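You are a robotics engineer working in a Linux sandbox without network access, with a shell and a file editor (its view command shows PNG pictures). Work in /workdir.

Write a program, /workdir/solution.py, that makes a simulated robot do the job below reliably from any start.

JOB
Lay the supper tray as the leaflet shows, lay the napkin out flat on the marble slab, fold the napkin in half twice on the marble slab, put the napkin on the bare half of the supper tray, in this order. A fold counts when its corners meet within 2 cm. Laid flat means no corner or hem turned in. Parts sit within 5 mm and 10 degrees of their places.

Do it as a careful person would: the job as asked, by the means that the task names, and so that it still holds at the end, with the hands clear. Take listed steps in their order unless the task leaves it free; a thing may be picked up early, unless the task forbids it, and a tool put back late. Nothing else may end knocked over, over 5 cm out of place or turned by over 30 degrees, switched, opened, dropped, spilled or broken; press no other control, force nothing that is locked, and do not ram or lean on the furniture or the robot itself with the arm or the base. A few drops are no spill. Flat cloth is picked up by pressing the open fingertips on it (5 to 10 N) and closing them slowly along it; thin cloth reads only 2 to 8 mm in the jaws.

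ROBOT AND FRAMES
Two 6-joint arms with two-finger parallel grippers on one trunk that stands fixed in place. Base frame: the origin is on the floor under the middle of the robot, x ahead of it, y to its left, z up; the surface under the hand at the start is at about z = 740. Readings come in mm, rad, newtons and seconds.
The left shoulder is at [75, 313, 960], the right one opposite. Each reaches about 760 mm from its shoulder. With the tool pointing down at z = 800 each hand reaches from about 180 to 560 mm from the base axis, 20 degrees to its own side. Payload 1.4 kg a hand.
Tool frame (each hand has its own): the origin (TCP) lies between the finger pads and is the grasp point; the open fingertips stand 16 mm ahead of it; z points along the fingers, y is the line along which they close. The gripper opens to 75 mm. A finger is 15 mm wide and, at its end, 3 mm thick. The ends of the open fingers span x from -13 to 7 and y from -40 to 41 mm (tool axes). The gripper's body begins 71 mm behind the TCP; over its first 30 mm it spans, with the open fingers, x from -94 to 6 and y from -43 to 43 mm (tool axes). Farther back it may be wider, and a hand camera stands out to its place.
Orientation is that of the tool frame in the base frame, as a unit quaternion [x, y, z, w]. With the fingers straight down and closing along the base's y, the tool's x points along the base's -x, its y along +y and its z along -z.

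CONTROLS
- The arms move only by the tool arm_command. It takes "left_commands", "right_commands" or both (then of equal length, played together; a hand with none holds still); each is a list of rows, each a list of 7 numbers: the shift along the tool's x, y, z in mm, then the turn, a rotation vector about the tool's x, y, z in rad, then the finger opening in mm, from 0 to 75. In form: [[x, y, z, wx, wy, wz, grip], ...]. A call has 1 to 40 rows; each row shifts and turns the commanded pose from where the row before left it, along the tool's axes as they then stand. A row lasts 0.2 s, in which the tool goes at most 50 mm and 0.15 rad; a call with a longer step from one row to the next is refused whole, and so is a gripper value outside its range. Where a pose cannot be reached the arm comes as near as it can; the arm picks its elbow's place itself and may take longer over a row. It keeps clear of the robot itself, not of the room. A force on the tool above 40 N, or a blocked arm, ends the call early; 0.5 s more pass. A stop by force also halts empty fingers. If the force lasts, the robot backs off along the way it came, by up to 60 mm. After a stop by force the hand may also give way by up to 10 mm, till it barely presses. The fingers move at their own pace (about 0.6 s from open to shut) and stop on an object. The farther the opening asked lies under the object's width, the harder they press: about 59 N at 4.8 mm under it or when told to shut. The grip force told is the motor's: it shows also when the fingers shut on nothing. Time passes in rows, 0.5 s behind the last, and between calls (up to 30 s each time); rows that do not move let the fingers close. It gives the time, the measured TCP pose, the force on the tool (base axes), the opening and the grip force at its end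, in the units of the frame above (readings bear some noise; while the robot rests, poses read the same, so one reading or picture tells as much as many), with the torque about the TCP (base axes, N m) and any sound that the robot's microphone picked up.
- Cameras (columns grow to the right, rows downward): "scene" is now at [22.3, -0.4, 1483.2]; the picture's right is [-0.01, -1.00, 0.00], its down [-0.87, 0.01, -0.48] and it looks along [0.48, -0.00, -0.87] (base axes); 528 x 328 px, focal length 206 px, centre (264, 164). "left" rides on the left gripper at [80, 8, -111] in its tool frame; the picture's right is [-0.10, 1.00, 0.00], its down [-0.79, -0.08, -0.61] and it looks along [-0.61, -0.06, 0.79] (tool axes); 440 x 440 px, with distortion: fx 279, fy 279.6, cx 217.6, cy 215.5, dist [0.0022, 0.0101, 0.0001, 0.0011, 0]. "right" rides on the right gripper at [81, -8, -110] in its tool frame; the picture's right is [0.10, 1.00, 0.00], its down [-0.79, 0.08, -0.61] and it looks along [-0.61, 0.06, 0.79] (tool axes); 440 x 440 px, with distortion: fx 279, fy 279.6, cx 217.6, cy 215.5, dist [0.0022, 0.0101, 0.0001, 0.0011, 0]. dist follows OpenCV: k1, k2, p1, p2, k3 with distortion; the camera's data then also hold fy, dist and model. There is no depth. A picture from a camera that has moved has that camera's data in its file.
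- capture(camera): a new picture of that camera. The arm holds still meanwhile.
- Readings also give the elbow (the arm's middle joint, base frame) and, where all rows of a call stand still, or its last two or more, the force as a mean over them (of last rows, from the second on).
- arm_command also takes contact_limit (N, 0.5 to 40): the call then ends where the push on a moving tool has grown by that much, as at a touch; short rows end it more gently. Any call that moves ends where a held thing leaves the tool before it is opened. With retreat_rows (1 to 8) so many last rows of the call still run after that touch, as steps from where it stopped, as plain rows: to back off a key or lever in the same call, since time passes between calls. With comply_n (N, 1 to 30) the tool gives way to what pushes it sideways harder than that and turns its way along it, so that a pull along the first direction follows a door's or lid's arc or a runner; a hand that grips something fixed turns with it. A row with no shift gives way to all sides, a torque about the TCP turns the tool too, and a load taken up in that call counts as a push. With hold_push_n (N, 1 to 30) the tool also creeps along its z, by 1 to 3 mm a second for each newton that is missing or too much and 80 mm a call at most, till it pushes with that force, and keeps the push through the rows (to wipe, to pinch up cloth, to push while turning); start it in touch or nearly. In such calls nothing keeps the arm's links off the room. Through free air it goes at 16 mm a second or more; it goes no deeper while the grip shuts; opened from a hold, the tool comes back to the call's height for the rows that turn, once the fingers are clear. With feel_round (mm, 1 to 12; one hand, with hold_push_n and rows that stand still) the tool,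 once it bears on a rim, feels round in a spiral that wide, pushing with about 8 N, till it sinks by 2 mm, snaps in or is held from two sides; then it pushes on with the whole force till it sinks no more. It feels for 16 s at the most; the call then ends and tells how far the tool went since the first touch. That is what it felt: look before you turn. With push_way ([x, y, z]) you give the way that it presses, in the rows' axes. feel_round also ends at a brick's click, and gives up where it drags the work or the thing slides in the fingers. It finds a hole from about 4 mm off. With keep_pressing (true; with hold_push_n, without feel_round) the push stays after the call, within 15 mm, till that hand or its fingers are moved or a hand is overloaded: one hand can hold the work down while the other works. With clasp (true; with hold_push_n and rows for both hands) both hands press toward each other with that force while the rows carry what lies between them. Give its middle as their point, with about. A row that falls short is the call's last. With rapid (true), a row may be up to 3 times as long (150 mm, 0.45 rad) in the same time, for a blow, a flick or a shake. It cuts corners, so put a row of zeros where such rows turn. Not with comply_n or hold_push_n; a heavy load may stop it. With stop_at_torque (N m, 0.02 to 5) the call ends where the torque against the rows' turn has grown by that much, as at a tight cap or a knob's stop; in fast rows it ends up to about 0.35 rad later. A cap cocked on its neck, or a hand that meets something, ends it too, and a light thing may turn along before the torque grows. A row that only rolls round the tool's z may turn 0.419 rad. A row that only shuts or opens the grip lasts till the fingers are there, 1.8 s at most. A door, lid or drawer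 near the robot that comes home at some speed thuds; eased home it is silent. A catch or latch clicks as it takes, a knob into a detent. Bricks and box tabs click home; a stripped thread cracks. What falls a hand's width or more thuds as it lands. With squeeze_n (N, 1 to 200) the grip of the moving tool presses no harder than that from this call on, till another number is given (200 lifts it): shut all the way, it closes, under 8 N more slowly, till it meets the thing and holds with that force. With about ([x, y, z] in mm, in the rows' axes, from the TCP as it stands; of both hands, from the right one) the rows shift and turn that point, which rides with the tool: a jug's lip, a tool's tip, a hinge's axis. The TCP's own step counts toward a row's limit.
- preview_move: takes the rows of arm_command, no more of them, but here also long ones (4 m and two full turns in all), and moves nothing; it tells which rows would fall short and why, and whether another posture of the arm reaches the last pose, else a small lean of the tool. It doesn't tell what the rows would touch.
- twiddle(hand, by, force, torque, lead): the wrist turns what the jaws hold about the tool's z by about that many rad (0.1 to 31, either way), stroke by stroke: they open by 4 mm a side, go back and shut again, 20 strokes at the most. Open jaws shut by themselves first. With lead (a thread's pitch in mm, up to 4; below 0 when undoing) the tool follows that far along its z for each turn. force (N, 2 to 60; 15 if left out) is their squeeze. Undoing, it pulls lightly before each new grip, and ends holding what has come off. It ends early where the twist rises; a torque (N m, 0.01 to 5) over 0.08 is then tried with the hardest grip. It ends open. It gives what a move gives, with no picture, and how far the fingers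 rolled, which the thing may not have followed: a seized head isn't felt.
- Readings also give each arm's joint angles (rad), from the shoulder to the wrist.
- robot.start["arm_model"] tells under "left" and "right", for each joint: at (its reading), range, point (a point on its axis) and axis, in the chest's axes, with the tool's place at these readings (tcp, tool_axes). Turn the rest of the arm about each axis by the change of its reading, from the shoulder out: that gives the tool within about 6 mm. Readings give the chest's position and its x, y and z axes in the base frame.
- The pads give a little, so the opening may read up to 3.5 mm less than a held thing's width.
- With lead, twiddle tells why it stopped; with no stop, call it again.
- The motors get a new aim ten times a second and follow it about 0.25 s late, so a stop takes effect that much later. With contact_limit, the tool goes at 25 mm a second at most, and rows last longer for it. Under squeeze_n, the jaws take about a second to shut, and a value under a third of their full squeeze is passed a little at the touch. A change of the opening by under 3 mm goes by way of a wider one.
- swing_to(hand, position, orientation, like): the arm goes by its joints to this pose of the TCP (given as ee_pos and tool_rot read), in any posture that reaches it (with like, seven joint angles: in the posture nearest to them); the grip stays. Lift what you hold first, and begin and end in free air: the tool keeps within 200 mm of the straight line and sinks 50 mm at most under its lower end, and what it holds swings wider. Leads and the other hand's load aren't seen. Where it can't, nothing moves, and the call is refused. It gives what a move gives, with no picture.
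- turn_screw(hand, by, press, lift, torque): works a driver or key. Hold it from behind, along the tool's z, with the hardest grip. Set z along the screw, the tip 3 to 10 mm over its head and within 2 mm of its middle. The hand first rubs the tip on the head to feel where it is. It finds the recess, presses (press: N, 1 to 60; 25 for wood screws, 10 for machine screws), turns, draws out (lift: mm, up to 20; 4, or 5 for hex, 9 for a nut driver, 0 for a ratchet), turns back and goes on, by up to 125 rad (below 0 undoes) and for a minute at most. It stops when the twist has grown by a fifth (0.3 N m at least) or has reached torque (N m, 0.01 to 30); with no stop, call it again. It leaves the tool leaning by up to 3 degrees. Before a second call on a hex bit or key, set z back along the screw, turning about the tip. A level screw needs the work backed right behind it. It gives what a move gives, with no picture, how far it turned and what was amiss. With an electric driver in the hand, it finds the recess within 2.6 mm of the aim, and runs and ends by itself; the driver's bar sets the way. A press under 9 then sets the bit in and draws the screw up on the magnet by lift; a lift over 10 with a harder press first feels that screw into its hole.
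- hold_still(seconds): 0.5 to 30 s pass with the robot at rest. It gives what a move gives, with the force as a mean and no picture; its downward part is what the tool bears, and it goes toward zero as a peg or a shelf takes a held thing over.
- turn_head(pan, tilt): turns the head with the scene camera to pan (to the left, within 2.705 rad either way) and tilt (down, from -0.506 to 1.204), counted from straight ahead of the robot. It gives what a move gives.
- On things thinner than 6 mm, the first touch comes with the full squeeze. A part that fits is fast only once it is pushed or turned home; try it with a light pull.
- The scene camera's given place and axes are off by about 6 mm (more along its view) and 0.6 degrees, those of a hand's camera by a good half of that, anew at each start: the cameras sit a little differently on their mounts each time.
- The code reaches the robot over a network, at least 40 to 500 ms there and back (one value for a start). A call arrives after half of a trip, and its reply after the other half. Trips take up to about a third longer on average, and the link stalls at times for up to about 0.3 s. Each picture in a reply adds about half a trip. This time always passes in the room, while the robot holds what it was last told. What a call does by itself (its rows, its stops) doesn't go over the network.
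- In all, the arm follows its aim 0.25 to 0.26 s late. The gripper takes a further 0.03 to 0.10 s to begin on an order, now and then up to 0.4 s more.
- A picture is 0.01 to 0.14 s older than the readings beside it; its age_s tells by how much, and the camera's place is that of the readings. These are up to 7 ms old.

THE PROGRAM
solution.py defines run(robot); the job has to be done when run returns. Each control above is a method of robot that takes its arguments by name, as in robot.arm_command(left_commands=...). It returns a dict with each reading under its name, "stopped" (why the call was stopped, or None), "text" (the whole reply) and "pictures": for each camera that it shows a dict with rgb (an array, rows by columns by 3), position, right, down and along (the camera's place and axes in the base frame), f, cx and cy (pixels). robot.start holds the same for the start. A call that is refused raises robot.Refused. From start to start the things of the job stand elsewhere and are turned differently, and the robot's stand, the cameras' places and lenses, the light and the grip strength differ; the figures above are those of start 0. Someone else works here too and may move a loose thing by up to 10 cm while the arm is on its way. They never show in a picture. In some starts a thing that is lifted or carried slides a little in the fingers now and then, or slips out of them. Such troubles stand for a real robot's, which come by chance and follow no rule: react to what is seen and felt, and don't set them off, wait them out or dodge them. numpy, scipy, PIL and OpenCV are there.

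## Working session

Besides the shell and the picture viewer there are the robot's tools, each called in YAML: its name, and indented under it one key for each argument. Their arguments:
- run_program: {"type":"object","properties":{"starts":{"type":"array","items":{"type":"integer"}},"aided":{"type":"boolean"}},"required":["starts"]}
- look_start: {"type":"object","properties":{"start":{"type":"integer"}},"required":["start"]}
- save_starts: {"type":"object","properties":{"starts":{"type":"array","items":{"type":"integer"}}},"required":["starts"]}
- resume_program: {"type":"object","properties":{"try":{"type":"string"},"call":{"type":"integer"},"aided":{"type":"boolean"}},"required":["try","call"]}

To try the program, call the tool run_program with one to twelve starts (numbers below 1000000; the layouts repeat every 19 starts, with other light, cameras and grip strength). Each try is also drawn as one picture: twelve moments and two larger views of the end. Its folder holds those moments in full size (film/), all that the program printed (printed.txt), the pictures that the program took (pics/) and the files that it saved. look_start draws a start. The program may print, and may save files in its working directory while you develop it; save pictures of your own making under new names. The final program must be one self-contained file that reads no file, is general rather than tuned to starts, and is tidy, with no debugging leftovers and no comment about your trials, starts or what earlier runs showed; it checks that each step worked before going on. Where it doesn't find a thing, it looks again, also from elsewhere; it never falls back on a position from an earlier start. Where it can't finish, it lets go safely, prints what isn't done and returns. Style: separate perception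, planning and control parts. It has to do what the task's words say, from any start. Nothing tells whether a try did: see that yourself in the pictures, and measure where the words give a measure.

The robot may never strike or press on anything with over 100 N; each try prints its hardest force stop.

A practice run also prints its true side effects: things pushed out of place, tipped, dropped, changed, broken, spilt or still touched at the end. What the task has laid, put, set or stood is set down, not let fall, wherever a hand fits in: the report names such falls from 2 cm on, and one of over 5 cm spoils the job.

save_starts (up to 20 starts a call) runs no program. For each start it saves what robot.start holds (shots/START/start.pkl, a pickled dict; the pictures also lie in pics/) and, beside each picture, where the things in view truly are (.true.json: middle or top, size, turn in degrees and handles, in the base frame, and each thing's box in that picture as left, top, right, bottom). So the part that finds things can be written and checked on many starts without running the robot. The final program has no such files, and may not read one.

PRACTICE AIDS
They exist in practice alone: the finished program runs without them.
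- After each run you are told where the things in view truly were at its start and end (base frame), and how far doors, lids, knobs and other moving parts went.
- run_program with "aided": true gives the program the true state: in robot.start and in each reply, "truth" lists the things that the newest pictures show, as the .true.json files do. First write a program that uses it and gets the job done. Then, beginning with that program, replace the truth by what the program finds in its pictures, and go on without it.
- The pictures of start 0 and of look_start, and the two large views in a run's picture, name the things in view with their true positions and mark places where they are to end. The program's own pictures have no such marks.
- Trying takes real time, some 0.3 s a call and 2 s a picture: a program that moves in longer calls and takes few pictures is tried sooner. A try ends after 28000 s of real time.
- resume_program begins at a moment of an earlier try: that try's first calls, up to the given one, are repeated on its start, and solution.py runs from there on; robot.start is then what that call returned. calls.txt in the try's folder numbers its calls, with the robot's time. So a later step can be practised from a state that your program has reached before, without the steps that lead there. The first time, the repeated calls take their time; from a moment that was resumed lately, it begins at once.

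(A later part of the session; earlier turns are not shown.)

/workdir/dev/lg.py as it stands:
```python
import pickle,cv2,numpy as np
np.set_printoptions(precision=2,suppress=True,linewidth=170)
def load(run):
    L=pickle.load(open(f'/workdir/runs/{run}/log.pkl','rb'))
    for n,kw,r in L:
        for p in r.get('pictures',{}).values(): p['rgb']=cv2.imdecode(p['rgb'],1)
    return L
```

View /workdir/tmp/a.png

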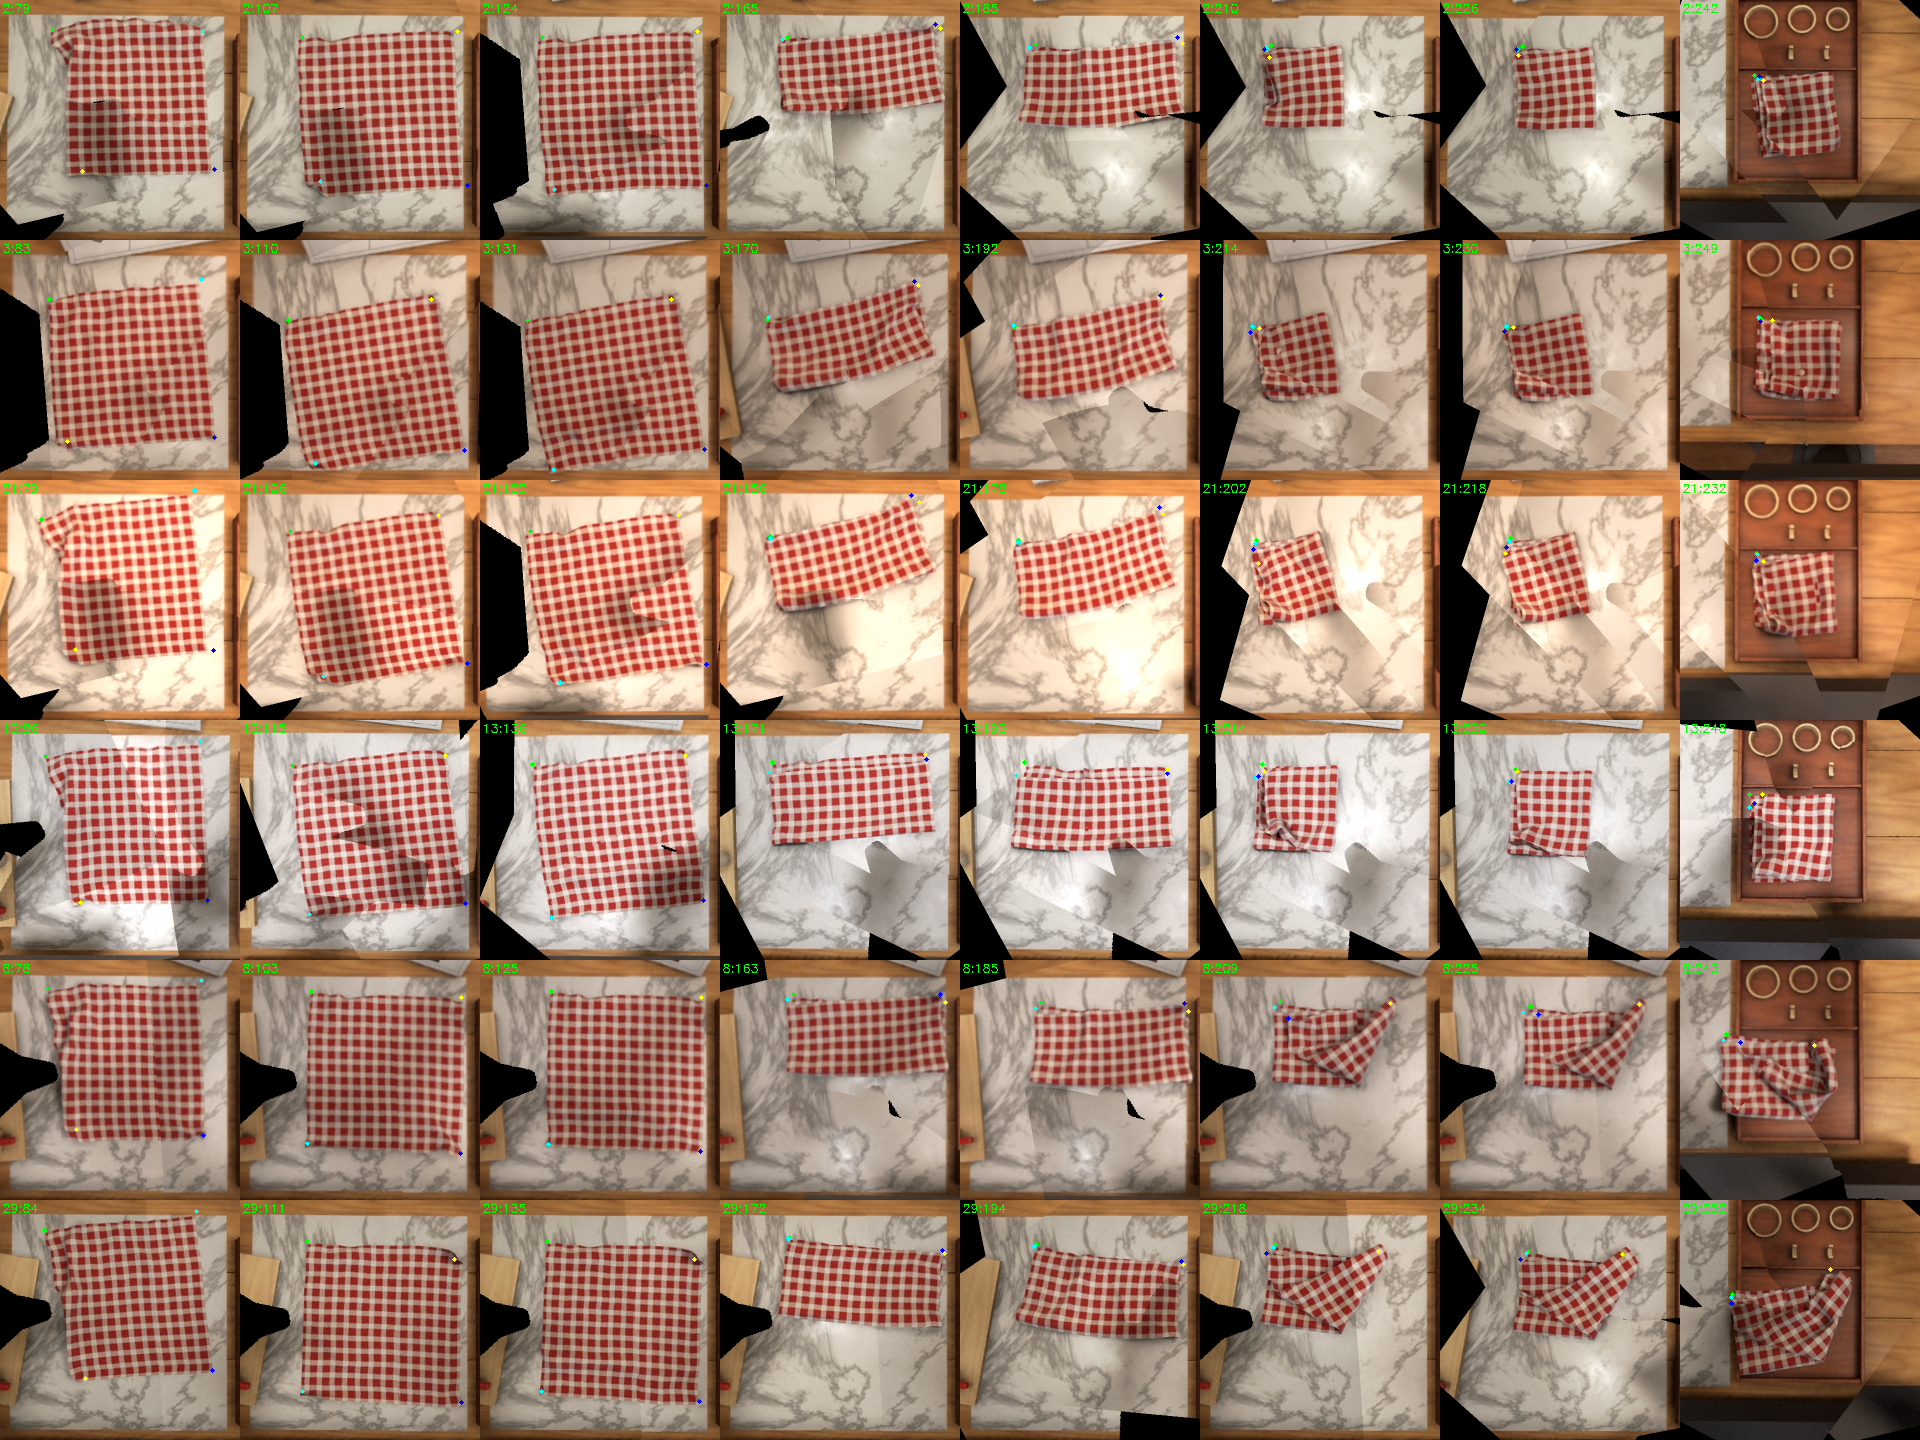

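```bash
cd /workdir && cat > dev/rel.py <<'E'
import sys,re,glob,numpy as np
np.set_printoptions(linewidth=200)
def lines(d):
    for l in open(d+'/out.txt'):
        m=[np.array(x.split(),float) for x in re.findall(r'\[([-\d\. ]+)\]',l)]
        c=[x for x in m if len(x)==12]
        yield l.split()[1] if len(l.split())>1 else '',(c[-1].reshape(4,3) if c else None),l,m
if __name__=='__main__':
  for d in sorted(glob.glob(f'runs/{sys.argv[1]}_*')):
    L=list(lines(d));print(d,[l for k,c,l,m in L if k=='variant'][0].strip())
    L=[x for x in L if x[1] is not None]
    for k,c,l,m in L[-int(sys.argv[2]):]:
        if k in('smoothed','motion'): continue
        print('  ',k.ljust(7),c[0].astype(int),*[(c[i]-c[0]).astype(int) for i in(1,2,3)],re.findall(r'\(.*?\)',l) if k=='pinch' else '',m[0].astype(int) if k in('pinch','landed','swept') else '')
E
python3 dev/rel.py 028 14 | sed 's/  */ /g; s/\[ /[/g' | head -120
```

```text
runs/028_start10 37 variant 3
 pinch [493 345 2] [14 1 -1] [20 -272 -1] [-13 -266 14] ['(2.2, 6, 0)'] [445 90 13]
 landed [492 347 2] [15 4 -1] [26 -13 14] [-21 -41 24] [437 315 14]
 swept [492 347 1] [15 5 0] [26 -8 0] [-12 -10 14] [435 361 12]
 LOOK [492 347 1] [15 5 0] [26 -8 0] [-12 -10 14] 
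 LOOK [487 320 1] [16 4 0] [26 -10 0] [-3 -10 5] 
 pinch [468 340 1] [14 7 0] [26 -5 0] [-2 -15 4] ['(2.9, 0, 0)'] [428 238 12]
 landed [328 -1 10] [10 -2 -1] [23 -16 0] [-2 -32 5] [284 -120 24]
 swept [328 -3 10] [10 -2 -1] [23 -16 0] [1 -31 5] [286 -151 27]
 LOOK [328 -3 10] [10 -2 -1] [23 -16 0] [1 -31 5] 
runs/028_start13 37 variant 4
 pinch [502 333 1] [-23 13 0] [-19 -260 12] [-16 -262 9] ['(2.6, 4, 0)'] [424 85 9]
 landed [503 336 2] [-23 12 -1] [-28 -34 24] [-45 -50 34] [419 313 10]
 swept [503 336 2] [-23 12 -1] [-22 6 9] [-12 -4 0] [415 358 16]
 LOOK [503 336 2] [-23 12 -1] [-22 6 9] [-12 -4 0] 
 LOOK [494 312 2] [-22 10 -1] [-21 7 3] [-4 -4 0] 
 pinch [482 336 1] [-25 6 0] [-22 1 6] [-2 -10 1] ['(3.5, -2, 0)'] [416 230 10]
 landed [371 -10 9] [-24 -1 1] [-19 -9 4] [-1 -21 1] [291 -120 18]
 swept [370 -8 9] [-24 0 1] [-18 -8 6] [0 -25 1] [292 -153 23]
 LOOK [370 -7 9] [-24 -1 1] [-18 -9 6] [0 -25 1] 
runs/028_start14 37 variant 5
 pinch [518 398 8] [-30 14 -7] [-41 -263 13] [-31 -261 19] ['(3.5, 1, 0)'] [422 157 13]
 landed [518 399 8] [-31 13 -7] [-30 -23 26] [-25 -12 28] [432 388 17]
 swept [517 399 9] [-29 13 -8] [-27 3 10] [-17 6 -2] [427 433 20]
 LOOK [517 399 9] [-29 13 -8] [-27 3 10] [-17 6 -2] 
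 LOOK [519 382 3] [-32 12 -2] [-28 13 1] [-11 5 -2] 
 pinch [516 402 3] [-33 9 -2] [-29 12 2] [-11 3 -1] ['(6.1, -3, 0)'] [427 317 13]
 landed [374 22 12] [-30 7 -3] [-28 8 2] [-10 -6 -2] [288 -70 24]
 swept [374 24 13] [-30 6 -3] [-28 7 0] [-8 -9 -3] [288 -101 27]
 LOOK [374 24 13] [-30 6 -3] [-28 7 0] [-8 -9 -3] 
runs/028_start17 37 variant 2
 pinch [511 276 3] [-18 9 -2] [-23 -262 27] [-20 -269 17] ['(2.3, 6, 5)'] [433 21 9]
 landed [517 278 3] [-17 11 -2] [-13 3 8] [-6 -23 4] [452 252 11]
 swept [517 278 3] [-17 10 -2] [-14 6 0] [-1 -27 1] [447 297 19]
 LOOK [517 278 3] [-17 10 -2] [-14 6 0] [-1 -27 1] 
 LOOK [504 251 3] [-18 9 -2] [-5 5 -1] [2 -27 1] 
 pinch [517 258 3] [-17 10 -2] [-4 2 0] [1 -33 -2] ['(2.3, -6, 0)'] [440 148 10]
 landed [399 -63 11] [-16 6 -2] [-4 -3 0] [5 -35 -2] [336 -183 21]
 swept [399 -63 11] [-17 6 -2] [-4 -3 0] [3 -36 -2] [337 -216 26]
 LOOK [399 -63 11] [-17 6 -2] [-4 -3 0] [3 -36 -2] 
runs/028_start2 37 variant 1
 pinch [502 415 1] [-7 10 0] [7 -265 32] [-10 -269 16] ['(3.0, 6, 0)'] [442 171 11]
 landed [502 418 1] [-6 10 0] [-6 -26 41] [-21 -38 27] [427 400 13]
 swept [502 418 1] [-6 10 0] [-8 13 5] [-22 5 14] [416 443 19]
 LOOK [502 418 1] [-6 10 0] [-8 13 5] [-22 5 14] 
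 LOOK [500 398 1] [-6 9 0] [-6 12 0] [-17 8 6] 
 pinch [491 416 1] [-7 9 0] [-7 11 0] [-14 1 5] ['(3.0, 4, 0)'] [417 310 11]
 landed [370 84 9] [-5 -7 1] [-1 -8 1] [-9 -18 5] [288 -35 22]
 swept [367 83 9] [-5 -7 1] [-1 -8 1] [-8 -17 4] [289 -65 24]
 LOOK [367 83 9] [-5 -7 1] [-1 -8 1] [-8 -17 4] 
runs/028_start21 37 variant 9
 pinch [473 444 3] [-5 1 3] [49 -255 15] [29 -255 14] ['(2.2, 13, 0)'] [457 195 6]
 landed [474 445 3] [-5 1 3] [-15 -40 24] [-35 -45 16] [397 413 8]
 swept [474 446 3] [-5 2 3] [-17 5 2] [-43 -5 4] [380 457 9]
 LOOK [474 446 3] [-5 2 3] [-17 5 2] [-43 -4 4] 
 LOOK [477 420 3] [-4 2 3] [-16 8 0] [-26 9 0] 
 pinch [472 440 3] [-5 2 3] [-17 7 1] [-30 3 1] ['(7.7, 17, 0)'] [392 344 7]
 landed [373 80 11] [-3 -2 2] [-14 3 1] [-17 -7 5] [288 -19 19]
 swept [372 80 11] [-2 -2 2] [-13 0 3] [-16 -13 6] [289 -50 23]
 LOOK [372 80 11] [-2 -2 2] [-13 0 3] [-16 -13 6] 
runs/028_start29 37 variant 6
 pinch [503 312 3] [-5 4 -1] [-57 -243 53] [-50 -276 16] ['(2.0, -2, 0)'] [399 69 11]
 landed [503 312 2] [-5 5 0] [-33 -19 55] [-11 -189 0] [418 298 14]
 swept [503 312 2] [-5 4 0] [-16 16 4] [-12 -189 -1] [421 344 13]
 LOOK [503 312 2] [-5 4 0] [-16 16 4] [-12 -189 -1] 
 LOOK [491 287 2] [-4 4 0] [-15 16 3] [-6 -171 -2] 
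 pinch [491 294 2] [-5 4 0] [-14 13 3] [-11 -182 6] ['(2.0, -38, 0)'] [423 163 13]
 landed [332 24 28] [-5 2 1] [-14 3 5] [33 -130 -19] [288 -136 25]
 swept [332 24 29] [-5 1 0] [-15 2 5] [47 -156 -20] [287 -164 27]
 LOOK [332 24 29] [-5 1 0] [-16 2 4] [46 -180 -20] 
runs/028_start3 37 variant 7
 pinch [474 450 4] [1 1 1] [47 -265 27] [44 -246 16] ['(2.4, 10, 0)'] [460 192 9]
 landed [474 451 3] [2 2 1] [-10 6 4] [-8 -12 9] [408 411 14]
 swept [474 451 3] [2 2 1] [-9 6 4] [-2 -11 4] [394 455 18]
 LOOK [474 451 3] [2 2 1] [-9 6 4] [-2 -11 4] 
 LOOK [474 426 2] [2 2 1] [-6 5 4] [1 -11 5] 
 pinch [473 432 1] [1 3 1] [-7 7 6] [-1 -12 6] ['(2.4, 10, 0)'] [414 322 13]
 landed [413 72 10] [1 2 1] [-6 1 5] [-7 -20 5] [336 -36 25]
 swept [412 73 10] [2 3 2] [-5 -1 4] [-4 -23 4] [336 -65 25]
 LOOK [412 73 10] [2 3 2] [-5 -1 4] [-4 -22 4] 
runs/028_start32 37 variant 11
 pinch [399 355 1] [29 -289 0] [-149 -306 11] [-200 -33 26] ['(7.4, 3, 0)'] [300 79 -1]
 landed [400 355 1] [-102 -146 6] [-123 -92 6] [-201 -32 25] [278 305 4]
 swept [401 367 1] [-107 -112 4] [-129 -66 7] [-202 -39 26] [274 348 18]
 LOOK [448 280 1] [-167 -85 70] [-141 -121 146] [-206 -16 29] 
 LOOK [447 282 1] [-160 -117 2] [-132 -68 3] [-198 -22 30] 
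 pinch [443 308 1] [-140 -107 30] [-124 -87 1] [-205 -43 26] ['(2.6, -2, 0)'] [325 206 0]
 landed [383 15 23] [-128 -129 13] [-112 -107 -13] [-186 -51 27] [272 -110 12]
 swept [379 -3 23] [-128 -141 7] [-108 -111 -14] [-184 -48 25] [271 -144 14]
 LOOK [379 -3 23] [-124 -146 7] [-108 -107 -12] [-185 -52 25] 
runs/028_start36 37 variant 10
 pinch [469 280 1] [-39 -273 8] [-7 -278 7] [10 -6 0] ['(2.2, -1, 0)'] [403 29 10]
 landed [470 280 1] [-42 -45 21] [-4 3 30] [7 -6 0] [395 255 13]
 swept [470 280 1] [-34 -13 30] [-4 9 22] [7 -7 0] [396 301 17]
 LOOK [470 280 1] [-34 -13 30] [-4 9 22] [7 -7 0] 
 LOOK [460 254 1] [-28 12 12] [0 10 13] [7 -7 0] 
 pinch [457 266 1] [-29 3 12] [-3 12 15] [7 -6 0] ['(2.7, 1, 0)'] [373 172 11]
 landed [423 -78 9] [-27 -2 12] [-4 10 19] [5 -6 0] [336 -170 23]
 swept [423 -78 9] [-27 -3 11] [-4 9 17] [5 -7 0] [335 -197 23]
 LOOK [423 -78 9] [-28 -3 12] [-4 9 18] [5 -7 0] 
runs/028_start7 37 variant 0
 pinch [474 412 3] [-1 -256 26] [11 -255 38] [-6 -5 10] ['(2.5, 10, 0)'] [430 150 8]
 landed [468 427 3] [-23 -45 34] [-11 -44 46] [-5 -5 9] [403 379 13]
 swept [468 428 1] [-21 -19 19] [-5 -11 24] [-5 -5 10] [386 422 10]
 LOOK [468 428 1] [-20 -19 19] [-4 -13 22] [-5 -5 10] 
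 LOOK [467 405 1] [-21 -4 16] [-7 5 16] [-2 -1 7] 
 pinch [439 424 1] [-22 -14 15] [-9 3 17] [-3 -2 8] ['(2.6, 18, 0)'] [410 295 8]
 landed [373 36 10] [-37 -13 11] [-8 2 12] [-4 -5 9] [292 -84 20]
 swept [373 36 11] [-37 -11 10] [-8 2 11] [-4 -5 8] [291 -116 23]
 LOOK [373 36 11] [-37 -11 11] [-8 2 11] [-4 -5 8] 
runs/028_start8 37 variant 8
 pinch [507 200 7] [-11 12 -3] [1 -264 14] [-14 -264 4] ['(1.7, -31, 40)'] [433 -46 14]
 landed [508 201 7] [-12 13 -3] [-33 -13 -3] [-1 -201 4] [430 177 10]
 swept [508 202 7] [-11 12 -4] [-31 -15 -2] [-2 -201 4] [431 222 20]
 LOOK [508 202 7] [-11 12 -4] [-31 -15 -2] [-2 -201 4] 
 LOOK [500 184 7] [-11 12 -3] [-15 -14 -4] [3 -199 3] 
 pinch [488 198 6] [-13 9 -3] [-9 -21 -3] [20 -181 10] ['(2.5, -17, 0)'] [441 43 13]
 landed [369 -64 17] [-11 6 -1] [-15 -24 7] [-8 -166 3] [284 -232 21]
 swept [369 -66 19] [-11 7 -1] [-15 -23 5] [-6 -173 -5] [286 -262 27]
 LOOK [369 -66 19] [-11 7 -1] [-14 -25 7] [-19 -161 -9] 
```

```bash
cd /workdir && cat dev/pv.py dev/vw.py dev/oz.py && grep -E "motion|landed" runs/028_start{2,13,21,17}/out.txt | cut -c1-150 | awk 'NR%1==0' | sed 's/  */ /g' | tail -44
```

```text
# pv.py RUN cols size first last : hand pictures of a run -> tmp/a.png
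import sys;sys.path.insert(0,'/workdir/dev')
from lg import *
run,cols,size=sys.argv[1],int(sys.argv[2]),int(sys.argv[3])
c=[l for l in load(run) if not l[0].startswith('note')]
sel=[]
for a in sys.argv[4:]:
    lo,hi=(a.split('-')*2)[:2];sel+=range(int(lo),min(int(hi)+1,len(c)))
out=[]
for i in sel or range(1,len(c)):
    if c[i][0]=='capture':
        p=cv2.resize(list(c[i][2]['pictures'].values())[0]['rgb'][:370,35:405],(size,size),interpolation=cv2.INTER_AREA);cv2.putText(p,str(i),(3,14),0,.5,(0,255,0));out.append(p)
while len(out)%cols: out.append(out[0]*0)
cv2.imwrite('/workdir/tmp/a.png',np.vstack([np.hstack(out[i:i+cols]) for i in range(0,len(out),cols)])[...,::-1])
# offline: calibrated Views of a run
import sys,pickle,importlib,types;sys.path.insert(0,'/workdir/dev')
from lg import *
import glob,os
S=types.ModuleType('S')
exec(compile(''.join(open(f).read() for f in sorted(glob.glob('/workdir/dev/p[0-9]*.py'))),'S','exec'),S.__dict__)
def views(run,base=None):
    L=load(run);B=load(base) if base else L
    M={s:S.ArmModel(B[0][2],s) for s in('left','right')};er=[kw for n,kw,r in B if n=='note:models'][-1]
    for s in M: M[s].errors=er[s]['errors']
    V={};i=-1;T={}
    for n,kw,r in L:
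        if n.startswith('note'): continue
        i+=1;T={**T,**{t['name']:t for t in r.get('truth') or []}}
        if n=='capture' and kw['camera']!='scene':
            s=kw['camera'];v=V[i]=S.View(r['pictures'][s],M[s],np.array(last[s+'_joint angles'])[S.JOINTS],last[s+'_opening']);v.truth=T
        elif 'left_joint angles' in r: last=r
    return V
def top(im): return np.ascontiguousarray(im[::-1,::-1])
def save(ims,cols,name='a'):
    ims=[np.dstack([i]*3) if i.ndim==2 else i for i in ims];h=max(i.shape[0] for i in ims);w=max(i.shape[1] for i in ims)
    ims=[np.pad(i,((0,h-i.shape[0]),(0,w-i.shape[1]),(0,0))) for i in ims]
    while len(ims)%cols: ims.append(ims[0]*0)
    cv2.imwrite(f'/workdir/tmp/{name}.png',np.uint8(np.vstack([np.hstack(ims[i:i+cols]) for i in range(0,len(ims),cols)]))[...,::-1])
# oz.py size RUN:k ... : four corner zooms of a look with outline, frame and true corners
import sys;sys.path.insert(0,'/workdir/dev')
from vw import *
size=int(sys.argv[1]);out=[]
for run in sys.argv[2:]:
    run,*sel=run.split(':');L=load(run);V=views(run,os.environ.get('BASE'));i=-1;row=[]
    for n,kw,r in L:
        if not n.startswith('note'): i+=1
        if n=='note:napkin': row.append((i,kw))
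    for k in sel:
        i,kw=row[int(k)];vs=[V[k] for k in sorted(V) if k<=i][-kw['count']:]
        N=S.Napkin(vs,kw['slab'],S.Box(kw['slab']-[15,330,-12],[170,115,12]));T=np.array(vs[-1].truth['napkin']['own_corners'])
        for j in (2,1,3,0):
            c=N.frame()[j];g=S.Grid(c-45,c+45,90/size)
            im=np.ascontiguousarray(np.uint8(S.mosaic(vs,g.points(743),lambda v:v.rgb)[0]))
            cv2.polylines(im,[np.int32(g.pixel(N.outline))],True,(0,255,0))
            for p in T: cv2.circle(im,tuple(np.int32(g.pixel(p))),3,(0,0,255),-1)
            im=top(im);t=T[S.norm(T-c).argmin()];cv2.putText(im,f'{run[9:]}:{i} {["NR","FR","FL","NL"][j]} z{t[2]-740:.0f}',(2,12),0,.4,(0,255,0));out.append(im)
save(out,8)
runs/028_start2/out.txt:93 landed [260 409 12 269 164 17] [112, 52] [ -6. -11. 2. 2. 14. 7.] [522 436 3 276 414 11 270 150 21 526 153 11
runs/028_start2/out.txt:136 motion seen [-7. -2. -1. -2.] true [-10. -5. -3. -6.] tips [329. 421. 828.] [514 429 3 333 426 107 346 140 84 517 14
runs/028_start2/out.txt:139 motion seen [-7. -3. 1. -3.] true [-12. -4. 0. -6.] tips [453. 427. 792.] [517 429 3 457 432 71 468 150 44 515 14
runs/028_start2/out.txt:146 motion seen [-6. -5. 1. -5.] true [-9. -4. -2. -5.] tips [474. 429. 753.] [515 430 4 478 434 31 491 149 12 518 148 1
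runs/028_start2/out.txt:147 landed [485 427 14 493 175 16] [93, 95] [ 1. -1. 4. -1. 7. 6.] [516 429 4 488 432 33 501 148 13 520 146 11] 0.47
runs/028_start2/out.txt:193 motion seen [-0. -4. -1. -4.] true [-2. 3. -3. 3.] tips [433. 251. 823.] [502 415 1 495 425 1 503 231 104 485 227 9
runs/028_start2/out.txt:195 motion seen [-1. 3. -2. 3.] true [-2. 3. -3. 3.] tips [424. 370. 789.] [502 415 1 495 425 1 497 360 71 480 352 5
runs/028_start2/out.txt:199 motion seen [3. 4. 2. 4.] true [-3. 4. -4. 4.] tips [418. 390. 753.] [501 416 1 494 426 1 488 382 38 473 373 23]
runs/028_start2/out.txt:200 landed [427 400 13] [4] [6. 0. 1.] [502 418 1 496 428 1 496 392 42 481 380 28] 0.26 782.0
runs/028_start2/out.txt:233 landed [288 -35 22] [0] [ 2. -1. 2.] [370 84 9 365 77 10 369 76 10 361 66 14] 0.23 788.0
runs/028_start13/out.txt:70 landed [277 286 12 283 85 13] [89, 90] [-4. -7. 2. 2. 7. 3.] [519 365 1 546 83 1 283 78 20 275 307 23] 0.82
runs/028_start13/out.txt:99 landed [265 320 11 266 55 11] [89, 60] [-1. -6. 1. -0. 11. 1.] [504 354 5 263 333 12 261 45 25 520 74 15] 0.86
runs/028_start13/out.txt:148 motion seen [5. 2. 0. 2.] true [ 3. 1. -3. 1.] tips [326. 313. 824.] [500 355 5 324 332 103 354 45 102 523 75 14]
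runs/028_start13/out.txt:151 motion seen [7. 1. 3. 1.] true [ 3. 1. -3. 1.] tips [482. 91. 798.] [500 355 5 439 352 68 484 69 73 523 75 14]
runs/028_start13/out.txt:158 motion seen [-11. 0. 5. 1.] true [ 4. 1. -3. 1.] tips [468. 335. 753.] [500 355 5 470 355 32 503 68 27 524 
runs/028_start13/out.txt:159 landed [476 340 12 494 90 8] [-82, 97] [ 2. -1. 2. 2. 1. -2.] [507 354 5 478 359 29 493 71 21 514 74 13] 0.
runs/028_start13/out.txt:201 motion seen [-1. -6. -2. -7.] true [-5. 1. -5. 0.] tips [420. 167. 823.] [502 333 1 479 346 1 477 150 88 465 135 
runs/028_start13/out.txt:203 motion seen [-0. -0. -1. -1.] true [-4. 2. -5. 0.] tips [416. 282. 787.] [503 334 1 479 346 1 474 272 57 461 250 
runs/028_start13/out.txt:205 motion seen [-0. -0. -1. -1.] true [-5. 2. -5. 1.] tips [418. 306. 753.] [502 334 2 479 347 1 475 296 27 459 278 
runs/028_start13/out.txt:206 landed [419 313 10] [0] [ 1. -1. -2.] [503 336 2 480 348 1 475 302 26 458 286 36] 0.28 783.0
runs/028_start13/out.txt:237 landed [ 291 -120 18] [0] [ 5. 0. -2.] [371 -10 9 347 -11 10 352 -19 13 370 -31 10] 0.22 783.0
runs/028_start21/out.txt:67 landed [275 395 11 284 178 17] [90, 90] [-6. -9. 1. 3. 12. 7.] [516 472 1 568 190 1 288 165 24 280 403 10] 0.83
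runs/028_start21/out.txt:92 landed [260 416 8 271 157 16] [112, 59] [-6. -8. -2. 4. 12. 6.] [494 461 3 264 408 6 273 142 20 522 188 10] 0.8
runs/028_start21/out.txt:134 motion seen [-5. -0. -3. 0.] true [-5. -2. -7. 0.] tips [309. 424. 824.] [483 458 4 310 424 98 353 148 109 515 184 
runs/028_start21/out.txt:137 motion seen [-2. 1. -2. 1.] true [-5. -2. -7. 0.] tips [422. 442. 788.] [483 458 4 422 442 61 463 163 65 515 184 
runs/028_start21/out.txt:142 motion seen [ 7. 3. -1. 2.] true [ 2. 3. -7. -1.] tips [445. 450. 752.] [483 457 4 444 450 24 482 171 25 522 189 
runs/028_start21/out.txt:143 landed [452 451 9 502 210 14] [100, 101] [-1. 1. -1. -1. 5. 4.] [483 457 4 452 451 22 499 174 29 527 191 10] 0
runs/028_start21/out.txt:186 motion seen [ 3. -2. 3. -2.] true [-1. 2. -2. 2.] tips [435. 272. 819.] [473 444 3 468 445 6 500 267 93 480 265 
runs/028_start21/out.txt:188 motion seen [3. 3. 3. 3.] true [-1. 2. -2. 2.] tips [399. 384. 786.] [473 444 3 468 445 6 462 374 62 443 375 55]
runs/028_start21/out.txt:190 motion seen [4. 5. 4. 5.] true [-1. 2. -2. 2.] tips [396. 406. 752.] [473 444 3 468 445 6 457 396 30 437 395 23]
runs/028_start21/out.txt:191 landed [397 413 8] [15] [ 0. -1. -4.] [474 445 3 469 446 6 459 405 27 439 400 19] 0.25 769.0
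runs/028_start21/out.txt:225 landed [288 -19 19] [0] [ 2. 1. -1.] [373 80 11 370 78 13 359 83 12 356 73 16] 0.21 793.0
runs/028_start17/out.txt:67 landed [288 245 24 283 32 14] [90, 90] [ 7. -5. 14. 2. 12. 4.] [535 299 1 562 17 1 269 22 5 288 262 27] 0.87
runs/028_start17/out.txt:94 landed [281 24 7] [-12] [ 2. -1. 0.] [540 292 1 556 4 1 278 20 20 269 277 1] 0.95 760.0
runs/028_start17/out.txt:115 landed [268 270 11 268 5 14] [67, 75] [ 2. -5. 1. 2. 11. 4.] [524 292 3 284 279 12 263 -8 27 530 17 18] 0.9
runs/028_start17/out.txt:161 motion seen [-0. 6. -5. 6.] true [-4. -4. -4. -1.] tips [343. 251. 824.] [519 290 3 341 282 103 365 9 96 526 14 
runs/028_start17/out.txt:164 motion seen [ 2. 5. -5. 4.] true [-5. -4. -3. -2.] tips [480. 43. 790.] [520 289 3 461 294 66 492 20 57 525 14 
runs/028_start17/out.txt:170 motion seen [ 1. 4. -3. 4.] true [-5. -4. -2. -2.] tips [506. 49. 760.] [521 289 3 484 296 31 517 24 29 525 14 
runs/028_start17/out.txt:171 landed [488 263 10 507 42 3] [-86, 92] [-0. -2. 0. -3. 2. -7.] [522 287 3 492 295 28 513 17 14 521 12 19] 0.
runs/028_start17/out.txt:217 motion seen [-3. -4. -3. -4.] true [-4. -4. -5. -6.] tips [431. 99. 819.] [511 276 3 493 285 1 490 90 99 490 83 
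runs/028_start17/out.txt:219 motion seen [-3. -2. -4. -3.] true [-4. -4. -5. -6.] tips [432. 224. 788.] [511 276 3 493 285 1 491 242 63 491 238 
runs/028_start17/out.txt:221 motion seen [19. 3. 18. 1.] true [-4. -4. -5. -6.] tips [431. 240. 753.] [511 276 3 493 285 1 484 273 19 491 250 
runs/028_start17/out.txt:222 landed [452 252 11] [0] [-0. -2. -1.] [517 278 3 500 289 1 504 281 11 511 255 7] 0.27 792.0
runs/028_start17/out.txt:254 landed [ 336 -183 21] [0] [0. 1. 1.] [399 -63 11 383 -57 9 395 -66 11 404 -98 9] 0.24 786.0
```

```bash
cd /workdir && python3 dev/pv.py 028_start2 5 370 183-242
```

```text
(no output)
```

View /workdir/tmp/a.png

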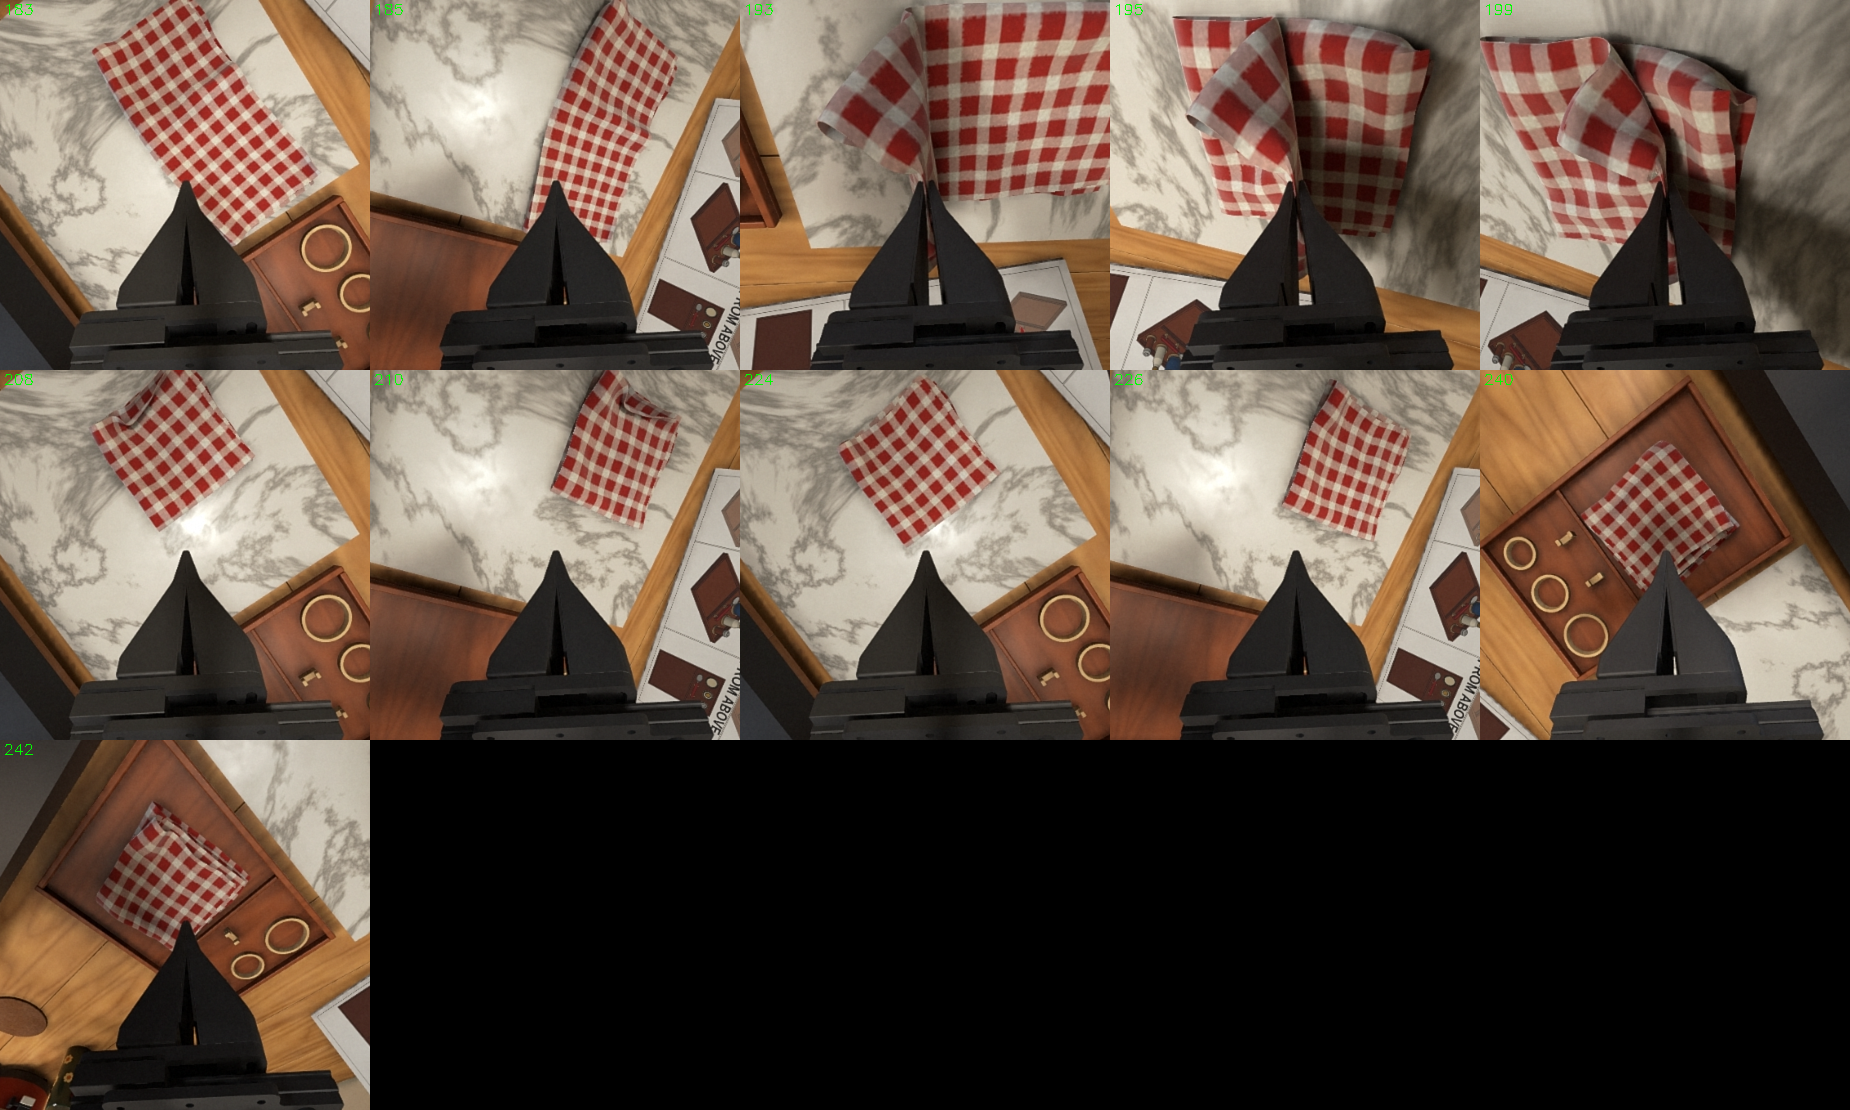

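```bash
cd /workdir && cat > dev/stops.py <<'E'
import sys,glob;sys.path.insert(0,'/workdir/dev')
from lg import *
for d in sorted(glob.glob(f'/workdir/runs/{sys.argv[1]}_*')):
    c=[l for l in load(d.split('/')[-1]) if not l[0].startswith('note')]
    for i,(n,kw,r) in enumerate(c):
        if r.get('stopped') or 'out of reach' in r.get('text',''):
            k=[k for k in kw if k.endswith('commands')]
            t=r.get('stopped') or [l for l in r['text'].split('\n') if 'out of reach' in l][0]
            print(d[-7:],i,[(x[0],len(kw[x]),kw[x][0][6],kw[x][-1][6],c[i-1][2].get(x[:-9]+'_opening'),r[x[:-9]+'_opening']) for x in k],t[:170])
E
python3 dev/stops.py 028; grep -B3 -A1 TROUBLE runs/028_start{14,17,32,10}/out.txt | sed 's/  */ /g' | cut -c10-170 | head -60
```

```text
start14 120 [('l', 37, 0.0, 0.0, 69.9, 0.0)] left hand out of reach, approached as far as the arm can: row 19 (row 19: the arm would meet the robot's body; short by 40.0 mm and 0.07 rad)
start14 121 [('l', 19, 0.0, 0.0, 0.0, 0.0)] left hand out of reach, approached as far as the arm can: row 1 (row 1: the arm would meet the robot's body; short by 44.0 mm and 0.07 rad)
start14 122 [('l', 19, 0.0, 0.0, 0.0, 0.0)] left hand out of reach, approached as far as the arm can: row 1 (row 1: the arm would meet the robot's body; short by 46.0 mm and 0.07 rad)
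start14 145 [('l', 12, 0.0, 0.0, None, 1.7), ('r', 12, 0.0, 0.0, None, 0.0)] stopped in row 9 (right hand): the held thing left the tool; the commanded pose is now the measured one
start17 45 [('l', 21, 50.0, 0.0, 50.2, 11.8)] stopped in row 15 (left hand): the held thing left the tool; the commanded pose is now the measured one
start17 92 [('l', 5, 0.0, 0.0, 0.0, 0.0), ('r', 5, 0.0, 0.0, 1.5, 1.5)] stopped in row 4 (left hand): the held thing left the tool; the commanded pose is now the measured one
start29 117 [('l', 7, 70.0, 70.0, 70.3, 70.3)] left hand out of reach, approached as far as the arm can: row 1 (row 1: the arm would meet the robot's body; short by 16.0 mm and 0.017 rad)
start29 129 [('l', 23, 0.0, 70.0, 0.0, 70.0)] stopped in row 20 (left hand): the arm was blocked (arm near the robot's body); the commanded pose is now the measured one
_start3 123 [('l', 39, 0.0, 0.0, 69.6, 0.0)] left hand out of reach, approached as far as the arm can: row 20 (row 20: the arm would meet the robot's body; short by 11.0 mm and 0.017 rad)
_start3 124 [('l', 19, 0.0, 0.0, 0.0, 0.0)] left hand out of reach, approached as far as the arm can: row 1 (row 1: the arm would meet the robot's body; short by 47.0 mm and 0.07 rad)
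_start3 126 [('l', 19, 0.0, 0.0, 0.0, 0.0)] left hand out of reach, approached as far as the arm can: row 1 (row 1: the arm would meet the robot's body; short by 46.0 mm and 0.07 rad)
start32 60 [('l', 5, 0.0, 0.0, 6.4, 1.6), ('r', 5, 0.0, 0.0, 0.0, 0.0)] stopped in row 4 (right hand): the held thing left the tool; the commanded pose is now the measured one
start32 150 [('l', 21, 40.0, 0.0, 40.0, 39.9), ('r', 21, 40.0, 0.0, 40.0, 40.0)] right hand out of reach, approached as far as the arm can: row 5 (row 5: the arm would meet the robot's body; short by 3.0 mm and 0.017 rad)
start32 199 [('l', 21, 40.0, 0.0, 40.0, 39.9), ('r', 21, 40.0, 0.0, 39.9, 39.8)] left hand out of reach, approached as far as the arm can: row 4 (row 4: the arm would meet the robot's body; short by 5.0 mm and 0.035 rad)
start32 224 [('l', 21, 40.0, 0.0, 40.0, 40.0), ('r', 21, 40.0, 0.0, 39.7, 39.6)] right hand out of reach, approached as far as the arm can: row 4 (row 4: the arm would meet the robot's body; short by 6.0 mm and 0.0 rad)
start14/out.txt-110 LOOK 0.98 [295 282 273 299] [ 6 16 3 11 2 10 5 3] [511 399 8 248 368 14 250 87 1 524 126 21] 0.96 761.0
start14/out.txt-115 smoothed [511 399 8 249 366 14 250 88 1 524 126 21] 0.96 761.0
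start14/out.txt-119 smoothed [511 399 8 243 372 14 250 88 1 524 126 21] 0.95 761.0
start14/out.txt:122 TROUBLE an arm was stopped on its way
start14/out.txt-129 LOOK 0.97 [294 288 269 292] [ 7 16 6 5 3 8 6 2] [511 399 8 243 372 14 250 88 1 524 126 21] 0.95 761.0
start14/out.txt-138 pinch [(1.7, 94, -10), (1.4, 94, 4)] [256 359 12 264 116 11] [504 399 8 259 365 32 270 95 19 516 123 21] 0.91 772.0
start14/out.txt-141 motion seen [-14. -2. 5. -2.] true [-11. -2. 2. -2.] tips [336. 378. 827.] [513 397 8 338 383 106 351 97 93 513 124 21]
start14/out.txt-144 motion seen [-20. 2. 21. 1.] true [-22. 0. 18. -2.] tips [449. 395. 791.] [529 397 8 451 400 69 465 111 50 502 126 21]
start14/out.txt:145 TROUBLE the napkin slipped, or a hand was stopped
start14/out.txt-147 landed [478 400 24] [96] [-1. 1. -1.] [535 399 8 479 405 43 504 124 14 507 122 19] 0.52 783.0
start14/out.txt-150 swept [500 434 13] [535 399 8 506 414 1 504 124 14 507 123 19] 0.52 759.0
start14/out.txt-158 LOOK 0.52 [149 285 156 295] [ 2 11 13 7 2 8 8 3] [535 399 8 506 414 1 504 124 14 507 123 19] 0.52 759.0
start14/out.txt:167 TROUBLE the fingers closed on nothing
start14/out.txt-168 landed [385 158 17] [87] [1. 4. 5.] [528 401 9 499 414 1 498 123 10 503 128 20] 0.52 770.0

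start14/out.txt-182 LOOK 0.53 [149 287 160 292] [ 8 12 11 9 4 8 7 4] [528 401 8 498 414 1 500 121 8 507 126 20] 0.54 760.0
start14/out.txt-188 smoothed [520 395 8 490 409 1 494 122 7 501 128 20] 0.52 760.0
start14/out.txt-194 smoothed [520 397 8 490 412 1 480 127 8 488 132 20] 0.53 760.0
start14/out.txt:194 TROUBLE the napkin can't be reached there
start14/out.txt-201 LOOK 0.52 [154 280 155 294] [10 12 11 10 3 6 7 4] [520 397 8 490 412 1 480 127 8 488 132 20] 0.53 760.0

start17/out.txt-67 landed [288 245 24 283 32 14] [90, 90] [ 7. -5. 14. 2. 12. 4.] [535 299 1 562 17 1 269 22 5 288 262 27] 0.87 781.0
start17/out.txt-77 swept [270 253 19 241 18 7] [536 299 1 562 17 1 269 1 1 270 279 1] 0.96 756.0
start17/out.txt-83 LOOK 0.95 [293 274 278 285] [ 7 7 9 10 2 3 10 2] [536 299 1 562 17 1 269 1 1 270 279 1] 0.96 756.0
start17/out.txt:92 TROUBLE a hand was stopped
start17/out.txt-94 landed [281 24 7] [-12] [ 2. -1. 0.] [540 292 1 556 4 1 278 20 20 269 277 1] 0.95 760.0

start32/out.txt-42 LOOK 0.3 [210 64 218 199] [41 7 2 18 17 5 23 28] [353 291 1 363 166 1 297 111 1 219 259 1] 0.32 800.0
start32/out.txt-47 pinch [(3.1, -39, 0)] [373 277 11] [376 275 25 376 177 1 296 105 1 218 260 1] 0.33 798.0
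start32/out.txt-53 LOOK 0.42 [185 134 252 224] [26 3 15 11 8 14 13 13] [459 310 1 446 216 1 346 100 11 298 294 1] 0.42 794.0
start32/out.txt:60 TROUBLE a hand was stopped
start32/out.txt-62 landed [318 274 11] [91] [-1. 0. -0.] [459 309 2 443 215 1 335 101 14 314 309 18] 0.43 793.0

start32/out.txt-181 smoothed [432 360 1 482 76 1 280 43 6 233 310 25] 0.77 765.0
start32/out.txt-187 smoothed [432 360 1 482 76 1 280 42 1 233 310 25] 0.77 765.0
start32/out.txt-191 LOOK 0.79 [250 286 234 269] [ 5 5 18 2 3 5 4 11] [432 360 1 482 76 1 280 42 1 233 310 25] 0.77 765.0
start32/out.txt:201 TROUBLE the fingers closed on nothing
start32/out.txt-202 landed [245 61 0] [102] [-12. -6. -12.] [432 355 1 472 72 1 263 36 1 237 309 21] 0.77 761.0
start32/out.txt-208 swept [228 50 3] [430 346 1 468 63 1 255 26 1 236 306 21] 0.79 761.0
start32/out.txt-216 LOOK 0.8 [254 286 228 281] [ 7 7 20 3 5 7 4 4] [427 334 1 460 51 1 245 18 7 231 295 22] 0.79 762.0
start32/out.txt:226 TROUBLE the fingers closed on nothing
start32/out.txt-227 landed [218 276 7] [73] [-9. 2. -5.] [412 347 1 445 61 1 236 43 3 228 310 30] 0.76 774.0

start32/out.txt-251 smoothed [402 355 1 439 73 1 236 47 3 199 329 23] 0.79 763.0
start32/out.txt-257 smoothed [398 354 1 439 73 1 236 46 4 200 328 24] 0.79 764.0
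start32/out.txt-261 LOOK 0.83 [254 285 243 277] [ 2 6 18 6 4 7 4 3] [398 354 1 439 73 1 236 46 4 200 328 24] 0.79 764.0
start32/out.txt:267 TROUBLE the fingers closed on nothing
start32/out.txt-272 LOOK 0.82 [245 286 250 272] [ 1 5 18 9 5 9 7 5] [399 355 1 439 73 1 237 46 6 200 328 24] 0.79 764.0

start10/out.txt-42 LOOK 0.31 [229 76 213 204] [59 2 3 9 31 5 17 45] [353 291 1 363 166 1 297 111 1 220 259 1] 0.32 800.0
start10/out.txt-47 pinch [(3.2, -44, 0)] [379 276 11] [386 285 9 378 181 1 296 105 1 220 262 1] 0.32 794.0
start10/out.txt-53 LOOK 0.41 [179 135 240 202] [ 9 5 8 18 2 12 14 11] [477 340 1 440 218 1 348 101 12 294 286 1] 0.42 795.0
start10/out.txt:60 TROUBLE the fingers closed on nothing
start10/out.txt-61 landed [307 265 13] [89] [1. 0. 1.] [478 340 1 439 217 1 340 101 15 312 292 5] 0.42 794.0

start10/out.txt-125 LOOK 0.96 [294 287 269 291] [ 3 13 7 17 2 4 3 3] [499 362 4 226 325 26 244 48 1 529 90 15] 0.96 766.0
start10/out.txt-131 smoothed [499 362 4 226 323 26 244 49 1 530 90 15] 0.95 766.0
start10/out.txt-137 smoothed [499 362 4 218 331 11 244 49 1 530 90 15] 0.96 755.0
start10/out.txt:137 TROUBLE the napkin can't be reached there
start10/out.txt-142 LOOK 0.94 [291 284 267 287] [ 3 13 11 5 2 4 3 2] [499 362 4 218 331 11 244 49 1 530 90 15] 0.96 755.0
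```

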